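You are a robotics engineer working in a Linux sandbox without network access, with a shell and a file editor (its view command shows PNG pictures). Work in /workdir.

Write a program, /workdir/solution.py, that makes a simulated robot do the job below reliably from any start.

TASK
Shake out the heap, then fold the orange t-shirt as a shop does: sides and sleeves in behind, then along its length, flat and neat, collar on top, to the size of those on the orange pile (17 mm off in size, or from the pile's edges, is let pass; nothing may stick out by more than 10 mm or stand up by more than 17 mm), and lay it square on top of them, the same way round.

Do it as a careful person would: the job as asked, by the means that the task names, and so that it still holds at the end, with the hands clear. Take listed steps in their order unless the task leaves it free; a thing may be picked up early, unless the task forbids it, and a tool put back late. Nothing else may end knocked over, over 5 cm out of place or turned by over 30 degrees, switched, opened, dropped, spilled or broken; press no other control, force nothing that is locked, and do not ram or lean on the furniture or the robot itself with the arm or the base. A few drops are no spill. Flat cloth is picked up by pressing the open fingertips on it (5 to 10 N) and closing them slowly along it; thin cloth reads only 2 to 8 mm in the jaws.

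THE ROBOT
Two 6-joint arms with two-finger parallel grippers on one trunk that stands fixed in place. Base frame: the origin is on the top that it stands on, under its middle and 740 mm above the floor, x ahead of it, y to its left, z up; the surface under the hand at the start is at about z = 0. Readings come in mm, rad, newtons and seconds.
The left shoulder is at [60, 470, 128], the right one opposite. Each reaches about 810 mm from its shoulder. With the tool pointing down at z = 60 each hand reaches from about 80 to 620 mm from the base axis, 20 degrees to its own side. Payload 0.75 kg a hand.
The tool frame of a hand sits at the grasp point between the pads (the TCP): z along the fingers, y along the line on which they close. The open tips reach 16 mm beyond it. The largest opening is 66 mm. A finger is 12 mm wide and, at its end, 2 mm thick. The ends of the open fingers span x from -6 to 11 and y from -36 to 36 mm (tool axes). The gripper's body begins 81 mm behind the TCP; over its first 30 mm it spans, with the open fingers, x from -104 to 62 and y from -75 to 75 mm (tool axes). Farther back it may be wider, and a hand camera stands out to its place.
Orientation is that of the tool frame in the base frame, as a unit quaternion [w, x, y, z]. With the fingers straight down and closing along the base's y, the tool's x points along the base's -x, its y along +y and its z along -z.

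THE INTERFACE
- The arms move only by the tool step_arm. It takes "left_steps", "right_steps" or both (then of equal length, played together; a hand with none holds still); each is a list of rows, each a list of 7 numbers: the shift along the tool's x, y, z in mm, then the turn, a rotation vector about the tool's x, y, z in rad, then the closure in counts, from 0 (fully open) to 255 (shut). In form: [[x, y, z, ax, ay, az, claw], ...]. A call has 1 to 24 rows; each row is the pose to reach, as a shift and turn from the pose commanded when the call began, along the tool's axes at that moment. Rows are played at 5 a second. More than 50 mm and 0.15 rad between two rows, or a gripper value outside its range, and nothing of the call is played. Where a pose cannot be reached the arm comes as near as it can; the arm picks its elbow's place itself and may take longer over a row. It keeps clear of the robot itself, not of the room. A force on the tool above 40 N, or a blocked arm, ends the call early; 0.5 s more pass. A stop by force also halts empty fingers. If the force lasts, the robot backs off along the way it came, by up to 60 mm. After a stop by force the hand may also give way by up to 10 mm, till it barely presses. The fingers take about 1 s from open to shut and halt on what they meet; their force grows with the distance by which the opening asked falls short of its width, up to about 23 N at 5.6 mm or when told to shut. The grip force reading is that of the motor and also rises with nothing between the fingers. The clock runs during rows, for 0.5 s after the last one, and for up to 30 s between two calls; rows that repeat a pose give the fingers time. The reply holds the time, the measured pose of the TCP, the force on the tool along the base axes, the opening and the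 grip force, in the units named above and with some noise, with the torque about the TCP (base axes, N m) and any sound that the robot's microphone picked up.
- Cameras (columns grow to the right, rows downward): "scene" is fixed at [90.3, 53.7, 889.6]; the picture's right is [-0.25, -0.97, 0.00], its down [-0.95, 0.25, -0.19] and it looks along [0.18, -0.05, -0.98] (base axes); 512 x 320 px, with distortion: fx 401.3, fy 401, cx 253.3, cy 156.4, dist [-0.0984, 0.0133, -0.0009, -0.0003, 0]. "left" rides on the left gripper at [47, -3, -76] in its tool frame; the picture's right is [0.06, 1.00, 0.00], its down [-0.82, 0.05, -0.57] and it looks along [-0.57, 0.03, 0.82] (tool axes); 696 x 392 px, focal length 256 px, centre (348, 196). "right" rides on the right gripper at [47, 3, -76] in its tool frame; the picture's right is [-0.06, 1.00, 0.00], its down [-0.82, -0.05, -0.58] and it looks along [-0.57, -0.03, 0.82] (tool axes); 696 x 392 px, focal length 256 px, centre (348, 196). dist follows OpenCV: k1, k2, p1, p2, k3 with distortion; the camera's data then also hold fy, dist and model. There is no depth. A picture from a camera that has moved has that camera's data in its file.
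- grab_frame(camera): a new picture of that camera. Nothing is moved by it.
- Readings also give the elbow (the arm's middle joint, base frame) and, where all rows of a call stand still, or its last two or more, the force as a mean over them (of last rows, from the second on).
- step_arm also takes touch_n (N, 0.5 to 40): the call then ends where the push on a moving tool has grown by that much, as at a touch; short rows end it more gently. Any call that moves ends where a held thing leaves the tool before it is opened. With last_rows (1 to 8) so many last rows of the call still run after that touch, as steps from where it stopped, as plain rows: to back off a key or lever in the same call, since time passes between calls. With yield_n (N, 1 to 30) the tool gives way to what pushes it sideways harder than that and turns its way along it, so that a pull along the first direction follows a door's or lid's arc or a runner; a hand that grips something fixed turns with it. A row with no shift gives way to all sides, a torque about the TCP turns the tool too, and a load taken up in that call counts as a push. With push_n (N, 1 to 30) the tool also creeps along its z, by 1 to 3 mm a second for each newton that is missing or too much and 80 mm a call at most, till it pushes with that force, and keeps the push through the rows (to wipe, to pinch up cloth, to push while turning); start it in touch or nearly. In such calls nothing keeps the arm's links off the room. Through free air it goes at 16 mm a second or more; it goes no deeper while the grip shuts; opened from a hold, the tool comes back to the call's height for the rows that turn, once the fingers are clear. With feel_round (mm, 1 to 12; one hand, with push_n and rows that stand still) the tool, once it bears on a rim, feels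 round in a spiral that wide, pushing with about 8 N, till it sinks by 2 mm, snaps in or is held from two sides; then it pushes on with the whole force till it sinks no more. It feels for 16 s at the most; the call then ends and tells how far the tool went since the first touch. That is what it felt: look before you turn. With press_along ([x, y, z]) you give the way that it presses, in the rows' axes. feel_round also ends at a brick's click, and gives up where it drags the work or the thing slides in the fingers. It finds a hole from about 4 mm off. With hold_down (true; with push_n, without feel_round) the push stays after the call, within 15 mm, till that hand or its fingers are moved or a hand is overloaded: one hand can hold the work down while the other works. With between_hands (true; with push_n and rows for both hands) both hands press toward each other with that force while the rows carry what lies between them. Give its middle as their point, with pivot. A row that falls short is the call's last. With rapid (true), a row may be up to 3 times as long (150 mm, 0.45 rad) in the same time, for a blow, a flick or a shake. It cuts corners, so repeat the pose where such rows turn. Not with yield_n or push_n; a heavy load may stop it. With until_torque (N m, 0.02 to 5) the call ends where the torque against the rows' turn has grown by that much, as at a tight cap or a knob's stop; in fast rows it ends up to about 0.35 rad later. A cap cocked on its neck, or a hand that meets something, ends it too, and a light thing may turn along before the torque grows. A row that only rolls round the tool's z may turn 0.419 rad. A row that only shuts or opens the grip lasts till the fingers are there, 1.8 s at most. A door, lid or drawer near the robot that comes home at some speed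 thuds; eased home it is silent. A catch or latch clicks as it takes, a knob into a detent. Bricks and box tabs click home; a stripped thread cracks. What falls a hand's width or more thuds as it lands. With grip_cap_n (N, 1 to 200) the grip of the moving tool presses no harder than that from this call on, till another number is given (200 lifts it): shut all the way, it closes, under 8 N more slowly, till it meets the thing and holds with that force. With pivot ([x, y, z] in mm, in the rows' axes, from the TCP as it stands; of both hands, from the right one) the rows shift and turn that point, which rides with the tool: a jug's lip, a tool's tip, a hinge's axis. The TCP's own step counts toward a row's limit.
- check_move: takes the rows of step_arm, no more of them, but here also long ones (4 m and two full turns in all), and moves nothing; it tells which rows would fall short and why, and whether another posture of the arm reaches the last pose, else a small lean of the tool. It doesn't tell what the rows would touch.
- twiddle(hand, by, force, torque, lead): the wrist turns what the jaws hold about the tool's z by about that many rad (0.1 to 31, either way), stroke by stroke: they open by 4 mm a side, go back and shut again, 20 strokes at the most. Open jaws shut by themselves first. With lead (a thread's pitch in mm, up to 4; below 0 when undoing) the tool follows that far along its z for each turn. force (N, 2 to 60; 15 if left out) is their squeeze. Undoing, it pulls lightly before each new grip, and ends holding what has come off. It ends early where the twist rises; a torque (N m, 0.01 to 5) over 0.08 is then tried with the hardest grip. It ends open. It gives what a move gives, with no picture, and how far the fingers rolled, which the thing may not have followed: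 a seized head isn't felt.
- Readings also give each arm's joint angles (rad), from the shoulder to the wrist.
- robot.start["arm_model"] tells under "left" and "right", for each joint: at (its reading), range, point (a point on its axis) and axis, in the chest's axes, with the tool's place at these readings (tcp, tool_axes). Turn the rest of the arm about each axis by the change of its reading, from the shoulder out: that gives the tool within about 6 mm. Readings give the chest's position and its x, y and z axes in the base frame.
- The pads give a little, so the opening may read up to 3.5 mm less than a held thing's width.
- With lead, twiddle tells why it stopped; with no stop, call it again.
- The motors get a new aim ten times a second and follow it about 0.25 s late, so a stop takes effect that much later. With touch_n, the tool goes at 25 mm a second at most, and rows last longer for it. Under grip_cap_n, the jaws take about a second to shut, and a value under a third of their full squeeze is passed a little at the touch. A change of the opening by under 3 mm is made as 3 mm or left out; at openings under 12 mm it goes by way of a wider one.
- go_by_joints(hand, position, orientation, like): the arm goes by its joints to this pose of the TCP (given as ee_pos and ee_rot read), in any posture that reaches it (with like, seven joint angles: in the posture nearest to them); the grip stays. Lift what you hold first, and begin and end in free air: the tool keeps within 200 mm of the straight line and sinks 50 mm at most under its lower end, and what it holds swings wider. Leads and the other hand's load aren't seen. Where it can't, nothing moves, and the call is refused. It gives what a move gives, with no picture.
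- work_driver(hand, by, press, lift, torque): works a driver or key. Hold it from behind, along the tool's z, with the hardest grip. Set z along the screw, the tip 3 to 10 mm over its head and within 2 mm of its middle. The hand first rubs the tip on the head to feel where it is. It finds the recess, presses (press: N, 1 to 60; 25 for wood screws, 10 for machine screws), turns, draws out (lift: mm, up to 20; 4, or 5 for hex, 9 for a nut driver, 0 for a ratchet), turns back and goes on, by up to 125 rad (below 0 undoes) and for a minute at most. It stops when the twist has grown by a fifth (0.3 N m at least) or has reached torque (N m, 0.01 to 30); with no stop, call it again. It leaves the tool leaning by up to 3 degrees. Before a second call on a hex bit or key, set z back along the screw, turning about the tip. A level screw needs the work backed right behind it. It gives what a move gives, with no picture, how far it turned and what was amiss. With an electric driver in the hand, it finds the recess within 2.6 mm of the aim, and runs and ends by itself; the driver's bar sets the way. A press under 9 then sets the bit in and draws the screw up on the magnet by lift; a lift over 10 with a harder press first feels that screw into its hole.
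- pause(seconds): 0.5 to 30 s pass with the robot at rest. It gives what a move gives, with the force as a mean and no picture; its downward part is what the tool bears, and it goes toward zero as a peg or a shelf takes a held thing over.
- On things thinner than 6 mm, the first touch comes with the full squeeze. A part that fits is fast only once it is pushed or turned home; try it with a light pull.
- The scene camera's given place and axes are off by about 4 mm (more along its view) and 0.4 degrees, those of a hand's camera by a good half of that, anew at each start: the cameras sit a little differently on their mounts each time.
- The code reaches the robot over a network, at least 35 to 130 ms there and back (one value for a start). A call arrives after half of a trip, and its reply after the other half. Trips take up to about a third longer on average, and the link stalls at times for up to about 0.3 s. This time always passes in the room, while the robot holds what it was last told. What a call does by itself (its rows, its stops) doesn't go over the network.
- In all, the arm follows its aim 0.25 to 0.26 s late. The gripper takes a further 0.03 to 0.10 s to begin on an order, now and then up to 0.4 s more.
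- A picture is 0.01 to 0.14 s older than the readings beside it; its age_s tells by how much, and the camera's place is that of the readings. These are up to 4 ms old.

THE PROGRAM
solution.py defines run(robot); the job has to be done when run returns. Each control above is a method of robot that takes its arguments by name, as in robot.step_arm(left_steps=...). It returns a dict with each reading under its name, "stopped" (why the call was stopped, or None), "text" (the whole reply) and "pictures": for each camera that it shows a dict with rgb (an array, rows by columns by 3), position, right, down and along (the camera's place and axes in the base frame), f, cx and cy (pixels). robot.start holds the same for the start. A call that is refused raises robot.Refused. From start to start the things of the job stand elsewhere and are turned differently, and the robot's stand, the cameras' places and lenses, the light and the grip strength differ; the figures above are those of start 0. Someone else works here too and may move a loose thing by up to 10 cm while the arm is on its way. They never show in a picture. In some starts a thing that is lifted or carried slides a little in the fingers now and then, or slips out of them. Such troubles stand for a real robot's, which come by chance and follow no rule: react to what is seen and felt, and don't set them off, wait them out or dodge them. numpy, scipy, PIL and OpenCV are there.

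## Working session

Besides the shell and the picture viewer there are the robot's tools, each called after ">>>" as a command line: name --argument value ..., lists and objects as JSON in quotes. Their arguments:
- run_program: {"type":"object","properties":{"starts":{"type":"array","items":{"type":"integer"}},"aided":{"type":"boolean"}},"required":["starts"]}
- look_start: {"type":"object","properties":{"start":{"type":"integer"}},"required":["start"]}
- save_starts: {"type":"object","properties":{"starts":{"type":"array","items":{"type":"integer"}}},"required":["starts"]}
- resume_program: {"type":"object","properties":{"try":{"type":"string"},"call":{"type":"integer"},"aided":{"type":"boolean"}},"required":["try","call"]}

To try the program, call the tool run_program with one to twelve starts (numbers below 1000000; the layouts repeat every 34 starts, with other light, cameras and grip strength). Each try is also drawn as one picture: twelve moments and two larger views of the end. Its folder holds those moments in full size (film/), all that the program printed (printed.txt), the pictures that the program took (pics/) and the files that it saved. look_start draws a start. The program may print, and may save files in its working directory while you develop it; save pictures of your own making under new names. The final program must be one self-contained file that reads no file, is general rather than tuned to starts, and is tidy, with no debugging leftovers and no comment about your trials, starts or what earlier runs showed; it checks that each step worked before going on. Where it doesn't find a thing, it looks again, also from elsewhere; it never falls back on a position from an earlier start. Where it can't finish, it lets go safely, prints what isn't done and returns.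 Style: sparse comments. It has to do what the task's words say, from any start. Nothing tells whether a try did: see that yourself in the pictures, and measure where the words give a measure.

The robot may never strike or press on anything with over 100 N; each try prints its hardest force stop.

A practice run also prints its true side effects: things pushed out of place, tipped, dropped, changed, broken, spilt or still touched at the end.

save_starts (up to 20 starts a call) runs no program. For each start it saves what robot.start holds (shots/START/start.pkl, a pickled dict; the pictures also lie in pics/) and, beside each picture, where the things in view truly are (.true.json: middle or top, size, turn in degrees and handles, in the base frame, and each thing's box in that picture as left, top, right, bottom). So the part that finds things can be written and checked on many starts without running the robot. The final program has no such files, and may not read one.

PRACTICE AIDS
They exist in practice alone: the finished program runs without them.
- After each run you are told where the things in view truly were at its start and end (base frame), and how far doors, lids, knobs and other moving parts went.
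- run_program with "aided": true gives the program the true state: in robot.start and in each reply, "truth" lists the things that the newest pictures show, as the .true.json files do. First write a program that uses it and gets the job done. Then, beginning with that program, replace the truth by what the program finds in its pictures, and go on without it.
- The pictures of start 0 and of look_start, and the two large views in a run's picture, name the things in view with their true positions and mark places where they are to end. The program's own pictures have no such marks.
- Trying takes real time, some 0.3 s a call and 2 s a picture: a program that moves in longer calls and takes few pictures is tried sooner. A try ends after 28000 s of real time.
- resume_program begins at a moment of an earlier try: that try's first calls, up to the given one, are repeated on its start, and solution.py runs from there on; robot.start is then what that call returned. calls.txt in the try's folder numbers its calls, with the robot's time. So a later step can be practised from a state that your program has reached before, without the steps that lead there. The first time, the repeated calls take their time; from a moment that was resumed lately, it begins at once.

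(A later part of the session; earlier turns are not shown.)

View /workdir/view/a.png

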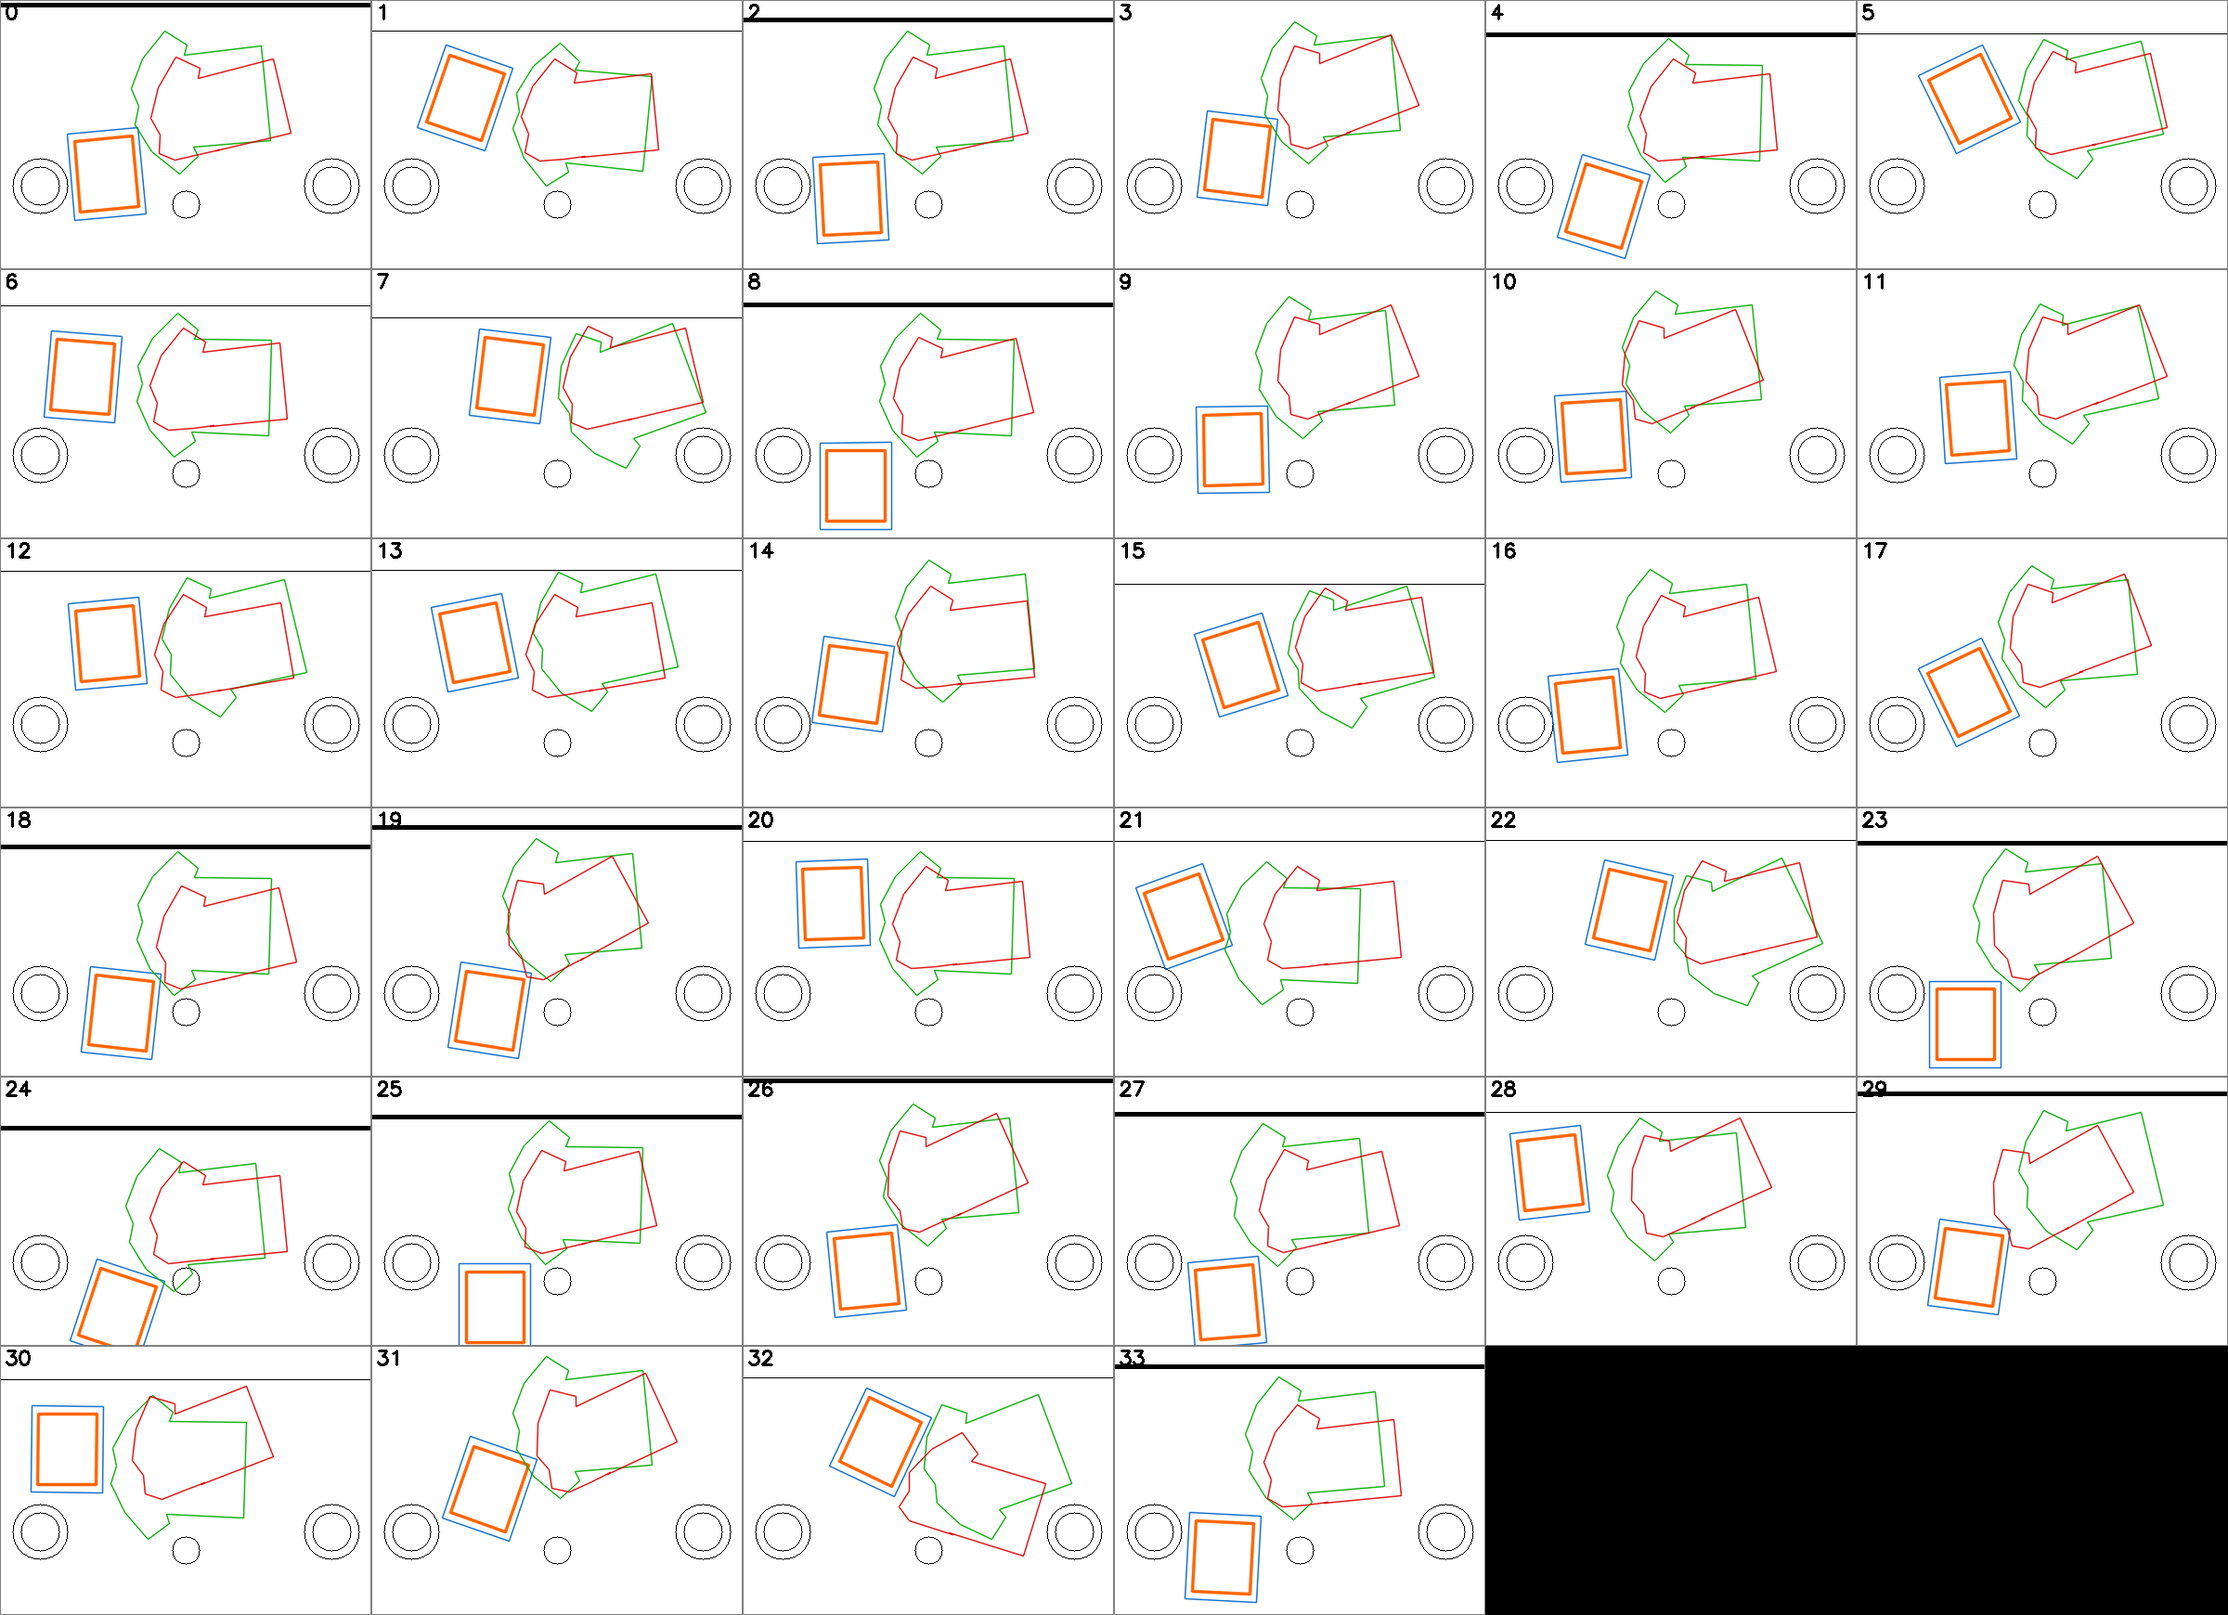

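```bash
cd /workdir && ls && wc -l g/*.py && cat g/a_core.py
```

```text
g
pics
runs
shots
solution.py
src
start0
tools
view
  223 g/a_core.py
  159 g/b_see.py
  127 g/c_find.py
  146 g/d_plan.py
  160 g/e_hands.py
  459 g/f_job.py
   68 g/z_debug.py
 1342 total
"""Shakes out a t-shirt, folds it as a shop does and lays it on the pile. Lengths in mm, angles in rad."""
import contextlib
import itertools
import math
import re

import cv2
import numpy as np
from scipy.spatial.transform import Rotation

HANDS = ("left", "right")
SIDE = {"left": 1, "right": -1}
SHOULDER = {"left": np.array([60.0, 470.0, 128.0]), "right": np.array([60.0, -470.0, 128.0])}
MAST_TOP = np.array([-140.0, 0.0, 680.0])
X, Y = np.eye(2)
DOWN = np.diag([-1.0, 1.0, -1.0])
OPEN, SHUT = 0, 255
TIP = 16.0
EYE = np.array([47.0, 0.0, -92.0])
# The gripper and wrist as balls, in tool axes from the fingertips.
BALLS = np.array([(0, 57, -112), (0, -57, -112), (-80, 0, -120), (-80, 0, -152), (40, 0, -100), (0, 0, -120), (0, 0, -170), (0, 0, -216)], float)
RADII = np.array([24, 24, 29, 30, 24, 40, 40, 42], float)

# Landmarks of the flat shirt as (from the hem, from the centre line).
HEM, ARMPIT, CUFF_LOW, CUFF, SEAM, COLLAR, NAPE = np.array(
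    [(0, 154), (250, 150), (238, 180), (305, 232), (385, 150), (430, 58), (414, 0)], float)
# Length and width of a folded shirt, of the pile's outline without the collar's points, and of the board under it.
FOLDED, PILE, BOARD = np.array([(229, 189), (219, 187), (280, 230)], float)
PILE_TOP = 50.0
# The size folded to, and how far from the fold a folded shirt turns when it is towed by that.
LENGTH, WIDTH, AXLE = 233.0, 181.0, 155.0


class Failed(Exception):
    pass


def vec(*a):
    return np.array(a, float)


def xyz(p, z):
    return vec(p[0], p[1], z)


def norm(v):
    return np.linalg.norm(v, axis=-1)


def unit(v):
    return v / max(norm(v), 1e-9)


def wrap(a):
    return (a + math.pi) % (2 * math.pi) - math.pi


def heading(a):
    return np.stack([np.cos(a), np.sin(a)], -1)


def angle_of(v):
    return np.arctan2(v[..., 1], v[..., 0])


def left_of(u):
    return np.stack([-u[..., 1], u[..., 0]], -1)


def turned(v, angle):
    return math.cos(angle) * v + math.sin(angle) * left_of(v)


def counts(width):
    return SHUT * (1 - width / 66)


def spin(axes, *angles):
    return Rotation.from_euler(axes, np.stack(np.broadcast_arrays(*angles), -1)).as_matrix()


def tool(yaw, pitch=0.0):
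    """Tool axes facing `yaw`, jaws closing across it, the fingers swung forward by `pitch`."""
    return spin("ZY", yaw, -pitch) @ DOWN


def edge_tool(yaw, facing, lean, pitch=0.0):
    """Jaws closing along `yaw`, the fingers leaning that way; facing +1 faces to the right of it."""
    return spin("ZY", yaw, -lean) @ tool(-facing * math.pi / 2, pitch)


def swung(R, toward, angle):
    """The tool axes R with the fingers swung toward a level direction."""
    return Rotation.from_rotvec(angle * vec(toward[1], -toward[0], 0)).as_matrix() @ R


def turn_between(a, b):
    return Rotation.from_matrix(a.T @ b).as_rotvec()


class Frame:
    """Table axes: v points along `yaw`, u to the left of it."""

    def __init__(self, origin, yaw):
        self.origin, self.yaw = np.asarray(origin, float), yaw
        self.v = heading(yaw)
        self.u = left_of(self.v)

    def at(self, s, t):
        return self.origin + np.multiply.outer(s, self.u) + np.multiply.outer(t, self.v)

    def of(self, p):
        return (p - self.origin) @ self.u, (p - self.origin) @ self.v

    def moved(self, s, t=0.0, turn=0.0):
        return Frame(self.origin + np.asarray(s)[..., None] * self.u + np.asarray(t)[..., None] * self.v, self.yaw + turn)

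    def ways(self, ways):
        """Fingertips and tool axes given in this frame's axes, in the base's."""
        tips, R, cost = ways
        Q = spin("ZY", self.yaw, 0)[..., None, :, :]
        return (Q @ tips[..., None])[..., 0] + (self.origin @ np.eye(2, 3))[..., None, :], Q @ R, cost

    def towed(self, turn, pull=0.0):
        """The frame of a folded shirt whose fold is swung round and then drawn along."""
        return self.moved(AXLE, 0, turn).moved(-AXLE - pull)


class Pose:
    """Where the fingertips are, the tool's axes and the closure."""

    def __init__(self, tip, R, grip=SHUT):
        self.tip, self.R, self.grip = np.array(tip, float), np.array(R, float), grip

    def but(self, by=(0, 0, 0), grip=None):
        return Pose(self.tip + by, self.R, self.grip if grip is None else grip)

    def toward(self, other, t):
        R = self.R @ Rotation.from_rotvec(t * turn_between(self.R, other.R)).as_matrix()
        return Pose(self.tip + t * (other.tip - self.tip), R, self.grip + t * (other.grip - self.grip))

    @property
    def tcp(self):
        return self.tip - TIP * self.R[:, 2]


class Arms:
    """Base-frame motion on top of step_arm. When mirrored, left and right swap in all that is read and sent."""

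    def __init__(self, robot):
        self.robot, self.now = robot, robot.start
        self.flip, self.name = vec(1, 1, 1), {h: h for h in HANDS}
        self.cmd = {h: self.measured(h, OPEN if self.opening(h) > 30 else SHUT) for h in HANDS}

    def mirror(self):
        m = vec(1, -1, 1)
        other = dict(zip(HANDS, HANDS[::-1]))
        self.flip, self.name = self.flip * m, {h: self.name[other[h]] for h in HANDS}
        self.cmd = {other[h]: Pose(P.tip * m, P.R * np.outer(m, m), P.grip) for h, P in self.cmd.items()}

    def read(self, h, what):
        return np.array(self.now[f"{self.name[h]}_{what}"], float)

    def measured(self, h, grip=SHUT):
        R = Rotation.from_quat(np.roll(self.read(h, "ee_rot"), -1)).as_matrix() * np.outer(self.flip, self.flip)
        return Pose(self.read(h, "ee_pos") * self.flip + TIP * R[:, 2], R, grip)

    def tip(self, h):
        return self.measured(h).tip

    def force(self, h):
        return self.read(h, "force") * self.flip

    def opening(self, h):
        return float(self.read(h, "opening"))

    def picture(self, camera):
        camera = self.name.get(camera, camera)
        cam = dict(self.robot.grab_frame(camera=camera)["pictures"][camera])
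        return {**cam, **{k: np.array(cam[k], float) * self.flip for k in ("position", "right", "down", "along")}}

    def rows(self, legs, step, turn):
        """Cuts legs ({hand: Pose}, with an optional least row count "n") into rows."""
        hands = [h for h in HANDS if any(h in leg for leg in legs)]
        at, rows = {h: self.cmd[h] for h in hands}, []
        for leg in legs:
            to = {h: leg.get(h, at[h]) for h in hands}
            n = max([leg.get("n", 1)] + [math.ceil(max(
                norm(to[h].tcp - at[h].tcp) / step, norm(turn_between(at[h].R, to[h].R)) / turn) - 1e-6) for h in hands])
            rows += [{h: at[h].toward(to[h], (k + 1) / n) for h in hands} for k in range(n)]
            at = to
        return rows

    def go(self, *legs, **options):
        """Plays the legs; False if the arms were stopped or fell short."""
        step, turn = (135, 0.4) if options.get("rapid") else (44, 0.135)
        rows = [{h: within_reach(h, P) for h, P in row.items()} for row in self.rows(legs, step, turn)]
        rows = self.rows(rows, step + 4, turn + 0.01)
        return all(self.play(rows[k:k + 24], **options) for k in range(0, len(rows), 24))

    def play(self, rows, **options):
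        steps = {}
        for h in rows[0]:
            c = self.cmd[h]
            steps[self.name[h] + "_steps"] = [
                [*map(float, c.R.T @ (r[h].tcp - c.tcp) * self.flip),
                 *map(float, turn_between(c.R, r[h].R) * self.flip * self.flip[1]), int(round(r[h].grip))] for r in rows]
        way = options.get("press_along", vec(0, 0, 1))
        if "press_along" in options:
            options["press_along"] = [float(v) for v in way * self.flip]
        self.now = self.robot.step_arm(**steps, **options)
        stopped, text = self.now["stopped"], self.now["text"]
        short = [int(k) for k in re.findall(r"out of reach[^\n]*?row (\d+)", text)]
        for h in rows[0]:
            last = rows[min(short) - 1 if short else -1][h]
            if stopped or self.name[h] + " hand out of reach" in text:
                last = self.measured(h, last.grip)
            elif "push_n" in options:
                down = last.R @ way
                last = last.but(by=down * (self.tip(h)[2] - 9 - last.tip[2]) / down[2])
            self.cmd[h] = last
        trace(self, rows, options)  # DEBUG
        return not (stopped or short)
```

```bash
cd /workdir && cat g/d_plan.py g/e_hands.py
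```

```text
def wrist_and_elbow(h, tip, R):
    """Where wrist and elbow are for a pose, and its margin to the arm's limits, roughly in mm."""
    w = tip - 216 * R[..., 2] - SHOULDER[h]
    d, r = norm(w), norm(w[..., :2])
    c = d.clip(50, 605)
    up = np.arctan2(w[..., 2], r) + np.arccos((306**2 + c * c - 300**2) / (2 * 306 * c))
    out, z = w * (1, 1, 0) / (r[..., None] + 1e-9), vec(0, 0, 1)
    elbow = 306 * (np.cos(up)[..., None] * out + np.sin(up)[..., None] * z)
    fore = (w * (c / d)[..., None] - elbow) / 300
    side = np.cross(z, out)
    along, across, over = ((a[..., None] * R).sum(-2) for a in (fore, side, np.cross(fore, side)))
    q2, q4 = math.pi / 2 - up - 0.196, np.arctan2(across[..., 2], -over[..., 2])
    q5, q6 = np.arccos(along[..., 2].clip(-1, 1)), np.arctan2(-along[..., 1], -along[..., 0])
    slack = np.min([602 - d, d - 196, r - 45, 300 * (1.21 - q2), 200 * (2.16 - q5), 200 * (q5 - 0.25),
                    200 * (2.6 - abs(q4)), 200 * (2.9 - abs(q6))], 0)
    return w + SHOULDER[h], elbow + SHOULDER[h], slack


def body(tip, R):
    return tip[..., None, :] + BALLS @ np.swapaxes(R, -1, -2)


def gap(a, b):
    """The room between two grippers, each given as (tips, axes)."""
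    return (norm(body(*a)[..., None, :] - body(*b)[..., None, :, :]) - RADII[:, None] - RADII).min((-1, -2))


def short_of(margin, wanted=20):
    return (wanted - margin).clip(0) + 3 * (-margin).clip(0)


def leanings(tip, R, step=0.4, most=1.2, dislike=25):
    """Ways to be at a place, as (tips, axes, costs): R itself and R leant to any side."""
    w = patch(vec(0, 0), most, step).reshape(-1, 2)
    w = np.pad(w[norm(w) < most + 0.05], ((0, 0), (0, 1)))
    return np.broadcast_to(tip, w.shape), Rotation.from_rotvec(w).as_matrix() @ R, dislike * norm(w)


def within_reach(h, P):
    if wrist_and_elbow(h, P.tip, P.R)[2] > 3:
        return P
    tips, R, cost = leanings(P.tip, P.R, 0.05)
    return Pose(P.tip, R[np.argmin(cost + 5 * short_of(wrist_and_elbow(h, tips, R)[2], 4))], P.grip)


class Site:
    """A place to grip, by a point of the cloth's edge and the way inward from it.

    With `facing` (+1 or -1) the outer finger goes under the edge; without, both fingers pinch `depth` inside it."""

    def __init__(self, edge, inward, facing=0, pitch=0.0, depth=15, width=44, lean=0.15, z=0.0, skew=0.24, scoop=0.0):
        self.edge, self.inward, self.facing, self.z = np.array(edge, float), inward, facing, z
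        self.pitch, self.depth, self.width, self.lean, self.skew, self.scoop = pitch, depth, width, lean, skew, scoop

    def ways(self, skews=5, pitches=17):
        skew, pitch = (a.ravel() for a in np.meshgrid(np.linspace(-self.skew, self.skew, skews), np.linspace(-0.8, 0.8, pitches)))
        yaw, cost = angle_of(self.inward) + skew, 7 * abs(skew) / self.skew + 12 * abs(pitch - self.pitch)
        if not self.facing:
            return np.tile(xyz(self.edge + self.depth * self.inward, self.z), (len(yaw), 1)), tool(yaw, pitch), cost
        R = edge_tool(yaw, self.facing, self.lean, pitch)
        return xyz(self.edge - 9 * self.inward, self.z) + self.facing * self.width / 2 * R[..., 1], R, cost


class Room:
    """What the hands and the shirt have to keep clear of."""

    def __init__(self):
        self.limit, self.wall, self.pile, self.top = 480.0, True, None, PILE_TOP

    def free(self, P, foot=100):
        """How far table points lie from the table's ends and from the robot's feet."""
        back = np.maximum(P[..., 0] + 40, 25 - self.off_board(P))
        return np.min([self.limit - P[..., 0], back, norm(P) - 48, *(norm(P - s[:2]) - foot for s in SHOULDER.values())], 0)

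    def off_board(self, P):
        return -depth_in(P, self.pile.origin, self.pile.yaw, BOARD)

    def surface(self, P):
        """The height at which cloth lies that hangs down from the pile."""
        return PILE_TOP * np.clip(1 + depth_in(P, self.pile.origin, self.pile.yaw, FOLDED + 30) / 80, 0, 1)

    def margin(self, h, tip, R):
        wrist, elbow, slack = wrist_and_elbow(h, tip, R)
        arm = wrist[..., None, :] + (elbow - wrist)[..., None, :] * vec(0.2, 0.33, 0.6)[:, None]
        C = np.concatenate([body(tip, R), arm], -2)
        flat, z = C[..., :2], C[..., 2]
        up = unit(MAST_TOP)
        far = [z + 12, norm(C - (C @ up)[..., None] * up) - 22, np.hypot((norm(flat) - 45).clip(0), (z - 50).clip(0)),
               *(np.hypot((norm(flat - s[:2]) - 68).clip(0), (z - 190).clip(0)) for s in SHOULDER.values())]
        if self.wall:
            far.append(self.limit - 5 - C[..., 0])
        if self.pile:
            beside = -depth_in(flat, self.pile.origin, self.pile.yaw, FOLDED)
            far.append(np.hypot(beside.clip(0), (z - self.top).clip(0)) + 6)
        foot = np.maximum(np.minimum(norm(tip[..., :2] - SHOULDER[h][:2]) - 112, norm(tip[..., :2]) - 55), tip[..., 2] - 90)
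        before_mast = np.maximum(wrist[..., 0] + 20, SIDE[h] * tip[..., 1])
        return np.min([slack, foot, before_mast, (np.min(far, 0) - np.append(RADII, (70, 70, 36))).min(-1)], 0)

    def strain(self, ways, F=None, via=((0, 0, 40),)):
        """How badly each choice among the hands' ways suits, come to by `via`; F holds the frames they are given in."""
        costs = []
        for h, way in ways.items():
            tips, R, cost = F.ways(way) if F else way
            costs.append(cost + short_of(np.min([self.margin(h, tips + by, R) for by in ((0, 0, 0), *via)], 0)))
        if len(ways) == 1:
            return costs[0][..., None]
        a, b = ways.values()
        return costs[0][..., :, None] + costs[1][..., None, :] + short_of(gap((a[0][:, None], a[1][:, None]), b[:2]), 14)

    def best(self, ways, **options):
        strain = self.strain(ways, **options)
        picks = np.unravel_index(strain.argmin(), strain.shape)
        log("    strain", round(strain.min()))  # DEBUG
        return {h: Pose(w[0][k], w[1][k]) for (h, w), k in zip(ways.items(), picks)}

    def aim(self, h, tip, R, grip=SHUT):
        """The pose with the fingertips at `tip`, leaning from R no more than reach and room demand."""
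        tips, R, cost = leanings(tip, R, 0.1)
        return Pose(tip, R[np.argmin(cost + short_of(self.margin(h, tips, R)))], grip)

    def clear(self, h, P):
        """The pose, shifted and leant as little as keeps the arm clear."""
        by = np.array(list(itertools.product(range(-120, 121, 40), range(-120, 121, 40), (0, 60))))
        tips, R, cost = leanings(P.tip, P.R, 0.2, 0.8)
        cost = cost + 0.2 * norm(by)[:, None] + short_of(self.margin(h, tips + by[:, None], np.broadcast_to(R, (len(by), *R.shape))))
        i, j = np.unravel_index(cost.argmin(), cost.shape)
        return Pose(P.tip + by[i], R[j], P.grip)

    def apart(self, leg):
        """The leg, with the two grippers leant away from each other if they would meet."""
        if not all(h in leg for h in HANDS) or gap(*((leg[h].tip, leg[h].R) for h in HANDS)) > 5:
            return leg
        poses = self.best({h: leanings(leg[h].tip, leg[h].R, 0.15, 0.6) for h in HANDS}, via=())
        return {**leg, **{h: P.but(grip=leg[h].grip) for h, P in poses.items()}}

    def place(self, cost, centre, yaw):
        """The frame round the preferred one that has the least cost."""
        best = vec(0, 0, 0)
        for span, n in (((200, 200, 0.6), (9, 9, 7)), ((36, 36, 0.14), (5, 5, 5))):
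            x = best + np.stack(np.meshgrid(*map(np.linspace, np.negative(span), span, n)), -1).reshape(-1, 3)
            total = cost(Frame(centre + x[:, :2], yaw + x[:, 2])) + 0.08 * norm(x[:, :2]) + 30 * abs(x[:, 2])
            best = x[total.argmin()]
        log("    place", np.round(centre + best[:2]), round(yaw + best[2], 2), "cost", round(total.min()))  # DEBUG
        return Frame(centre + best[:2], yaw + best[2])


def seen(found, what):
    if found is None:
        raise Failed(f"{what} is not to be seen")
    return found


class Hands(Arms):
    """Takes hold of cloth, carries it and lets it go."""

    def __init__(self, robot):
        super().__init__(robot)
        self.room, self.holding, self.laid = Room(), set(), False
        self.aim = self.room.aim
        # Where each hand's readings put a point, less where the scene camera puts it.
        self.offset = {h: vec(0, 0) for h in HANDS}

    def move(self, *legs, **options):
        """Plays the legs; where an arm falls short, it goes on with those that follow."""
        legs = [self.room.apart(leg) for leg in legs]

        def distance(leg):
            return max(norm(self.tip(h) - leg[h].tip) for h in HANDS if h in leg)

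        for attempt in range(3):
            arrived = self.go(*legs, **options)
            if any(self.opening(h) < 1.2 for h in self.holding):
                raise Failed("the shirt slipped out of a hand")
            if arrived or distance(legs[-1]) < 15:
                return
            if attempt and self.now["stopped"]:
                break
            legs = legs[np.argmin([distance(leg) for leg in legs]) + 1:] or legs[-1:]
        if distance(legs[-1]) > 30:
            raise Failed("an arm did not get where it should")

    def travel(self, poses, *then):
        """Goes through free air, each hand swinging round its shoulder and rolling the way that its wrist can."""
        n = 2 + int(max(norm(P.tip - self.cmd[h].tip) for h, P in poses.items()) / 90)
        legs = [{} for _ in range(n - 1)]
        for h, P in poses.items():
            ends = []
            for Q in (self.cmd[h], P):
                out = (Q.tip - SHOULDER[h])[:2]
                yaw = angle_of(out) + wrap(angle_of(Q.R[:, 1]) - math.pi / 2 - angle_of(out))
                ends.append((vec(angle_of(out), norm(out), yaw), Pose(Q.tip, spin("ZY", -yaw, 0) @ Q.R, Q.grip)))
            (a, A), (b, B) = ends
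            for k, leg in enumerate(legs, 1):
                (bearing, radius, yaw), M = a + (b - a) * k / n, A.toward(B, k / n)
                z = max(M.tip[2], min(190, 100 + 50 * min(k, n - k))) if n > 4 else M.tip[2]
                leg[h] = self.room.clear(h, Pose(xyz(SHOULDER[h][:2] + radius * heading(bearing), z), spin("ZY", yaw, 0) @ M.R, P.grip))
        self.move(*legs, poses, *then)

    def park(self, hands=HANDS):
        poses = {h: Pose((300, 530 * SIDE[h], 250), tool(-0.9 * SIDE[h]), OPEN) for h in hands}
        poses = {h: P for h, P in poses.items() if norm(self.cmd[h].tip - P.tip) > 5}
        if poses:
            self.travel(poses)

    def settle(self, tips):
        """Brings the fingertips as they are read to these places."""
        self.move({**{h: self.cmd[h].but(by=np.clip(p - self.tip(h), -30, 30)) for h, p in tips.items()}, "n": 2})

    def hover(self, poses, height=24):
        legs = [{h: P.but(by=(0, 0, z)) for h, P in poses.items()} for z in (height + 20, height)]
        if any(norm(self.cmd[h].tip - P.tip) > 90 for h, P in poses.items()):
            self.travel({h: self.aim(h, P.tip + (0, 0, 110), P.R, P.grip) for h, P in poses.items()}, *legs)
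        else:
            self.move(*legs)
        # A press leaves the arm's aim at an unknown height, so take it anew from the readings.
        for h in poses:
            self.cmd[h] = self.cmd[h].but(by=(0, 0, self.tip(h)[2] - 3 - self.cmd[h].tip[2]))

    def locate(self, h, view, site, first):
        """Where the hand's own camera puts the site's edge point."""
        close = Map([Picture(self.picture(h))], min(view.z, 6))
        if first:
            self.offset[h] = shift_between(view, close, site.edge, self.offset[h])
        edge, n = site.edge + self.offset[h], site.inward
        rim = close.edge(edge + 22 * n, -n, 8, 60)
        log("    align", h, np.round(self.offset[h]), "rim", rim and round((rim[0] - edge) @ n, 1))  # DEBUG
        return rim[0] if rim and abs((rim[0] - edge) @ n) < (6 if first else 30) else edge

    def press_and_shut(self, poses, force, scoops):
        """Presses the open fingertips down at these poses and shuts them slowly along what they rest on."""
        options, above = {"push_n": force}, {}
        for h, P in poses.items():
            up = P.R[:, 2] / P.R[2, 2]
            if len(poses) == 1:
                up, options["press_along"] = vec(0, 0, 1), -self.cmd[h].R[2]
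            above[h] = P.but(by=13 * up + xyz(np.clip(self.cmd[h].tip - self.tip(h), -6, 6), 0))
        legs = [{**above, "n": 2}, {**above, "n": 6}]
        for k in range(1, 10):
            t = min(k / 7, 1)
            legs.append({h: P.but(by=t * xyz(scoops[h], -33 * (1 - P.grip / SHUT) * abs(P.R[2, 1])) + 0.8 * (-1) ** k * P.R[:, 0],
                                  grip=P.grip + t * (SHUT - P.grip)) for h, P in above.items()})
        if not self.go(*legs, **options):
            self.go({**{h: self.cmd[h].but(grip=SHUT, by=(0, 0, -6)) for h in poses}, "n": 2})

    def grab(self, view, sites, lift=30):
        """Grips at the sites and lifts. Gives, by hand, the edge point beside the tips and how far inside it they shut."""
        todo, grips = dict(sites), {}
        for attempt in range(3):
            poses = {h: P.but(grip=counts(todo[h].width)) for h, P in self.room.best({h: s.ways() for h, s in todo.items()}).items()}
            self.hover({h: P.but(by=xyz(self.offset[h], 0)) for h, P in poses.items()})
            edges = {h: self.locate(h, view, s, attempt == 0) if view else s.edge + self.offset[h] for h, s in todo.items()}
            self.press_and_shut({h: P.but(by=xyz(edges[h] - todo[h].edge, 0)) for h, P in poses.items()}, 5 + attempt,
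                                {h: s.scoop * s.inward for h, s in todo.items()})
            for h, s in todo.items():
                depth = (self.tip(h)[:2] - edges[h]) @ s.inward
                grips[h] = self.tip(h)[:2] - depth * s.inward, depth
            self.go({h: within_reach(h, Pose(xyz(self.cmd[h].tip, s.z + lift), self.cmd[h].R)) for h, s in todo.items()})
            for h in todo:  # DEBUG
                self.picture(h)  # DEBUG
                log("GRIP", h, "op", self.opening(h), "in", round(grips[h][1]), "side", round((grips[h][0] - edges[h]) @ left_of(todo[h].inward)))  # DEBUG
            self.holding |= {h for h in todo if self.opening(h) >= 1.2}
            todo = {h: s for h, s in todo.items() if h not in self.holding}
            if not todo:
                return grips
            for s in todo.values():
                s.width, s.depth, s.lean = min(s.width + 6, 64), s.depth + 4, (0.3, 0.0, 0.0)[attempt]
        raise Failed("the fingers did not get the cloth")

    def release(self, outward, width=32, back=32):
        """Opens the jaws, the lower finger staying where it is, and draws them out level."""
        self.holding -= set(outward)
        opened = {h: self.cmd[h].but(grip=counts(width), by=xyz(3 * d, 0) + 0.4 * width * self.cmd[h].R[2, 1] * self.cmd[h].R[:, 1])
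                  for h, d in outward.items()}
        clear = {}
        for h, P in opened.items():
            tip = P.tip + xyz(back * outward[h], 10)
            if self.room.off_board(tip[:2]) < 22:
                tip[2] = max(tip[2], np.interp(self.room.off_board(tip[:2]), (0, 22), (72, 35)))
            clear[h] = self.aim(h, tip, P.R, P.grip)
        self.go({**opened, "n": 2}, self.room.apart({**clear, "n": 3}))
        self.rise(outward)

    def rise(self, hands):
        up = {}
        for h in hands:
            P = self.cmd[h]
            out = (P.tip - SHOULDER[h])[:2]
            up[h] = self.aim(h, P.tip + xyz(unit(out) * np.clip(170 - norm(out), 0, 50), 90), P.R, P.grip)
        self.go(self.room.apart(up))

    def shake(self, *shifts):
        top = {h: self.cmd[h] for h in HANDS}
        self.move(*[{h: P.but(by=by) for h, P in top.items()} for by in (*shifts, (0, 0, 0), (0, 0, 0))], rapid=True)

    def stretch(self, limit):
        """Draws the hands apart until the cloth between them pulls; gives their distance as commanded."""
        for step in range(6):
            span = (self.tip("left") - self.tip("right")) * (1, 1, 0)
            pull = (self.force("right") - self.force("left")) @ unit(span) / 2
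            log("    stretch", round(norm(span)), round(pull, 1))  # DEBUG
            if (pull > 4.5 and step) or norm(span) > limit:
                break
            self.move({h: self.cmd[h].but(by=SIDE[h] * (10 if norm(span) < limit - 50 else 5) * unit(span)) for h in HANDS})
        return norm((self.cmd["left"].tip - self.cmd["right"].tip)[:2])
```

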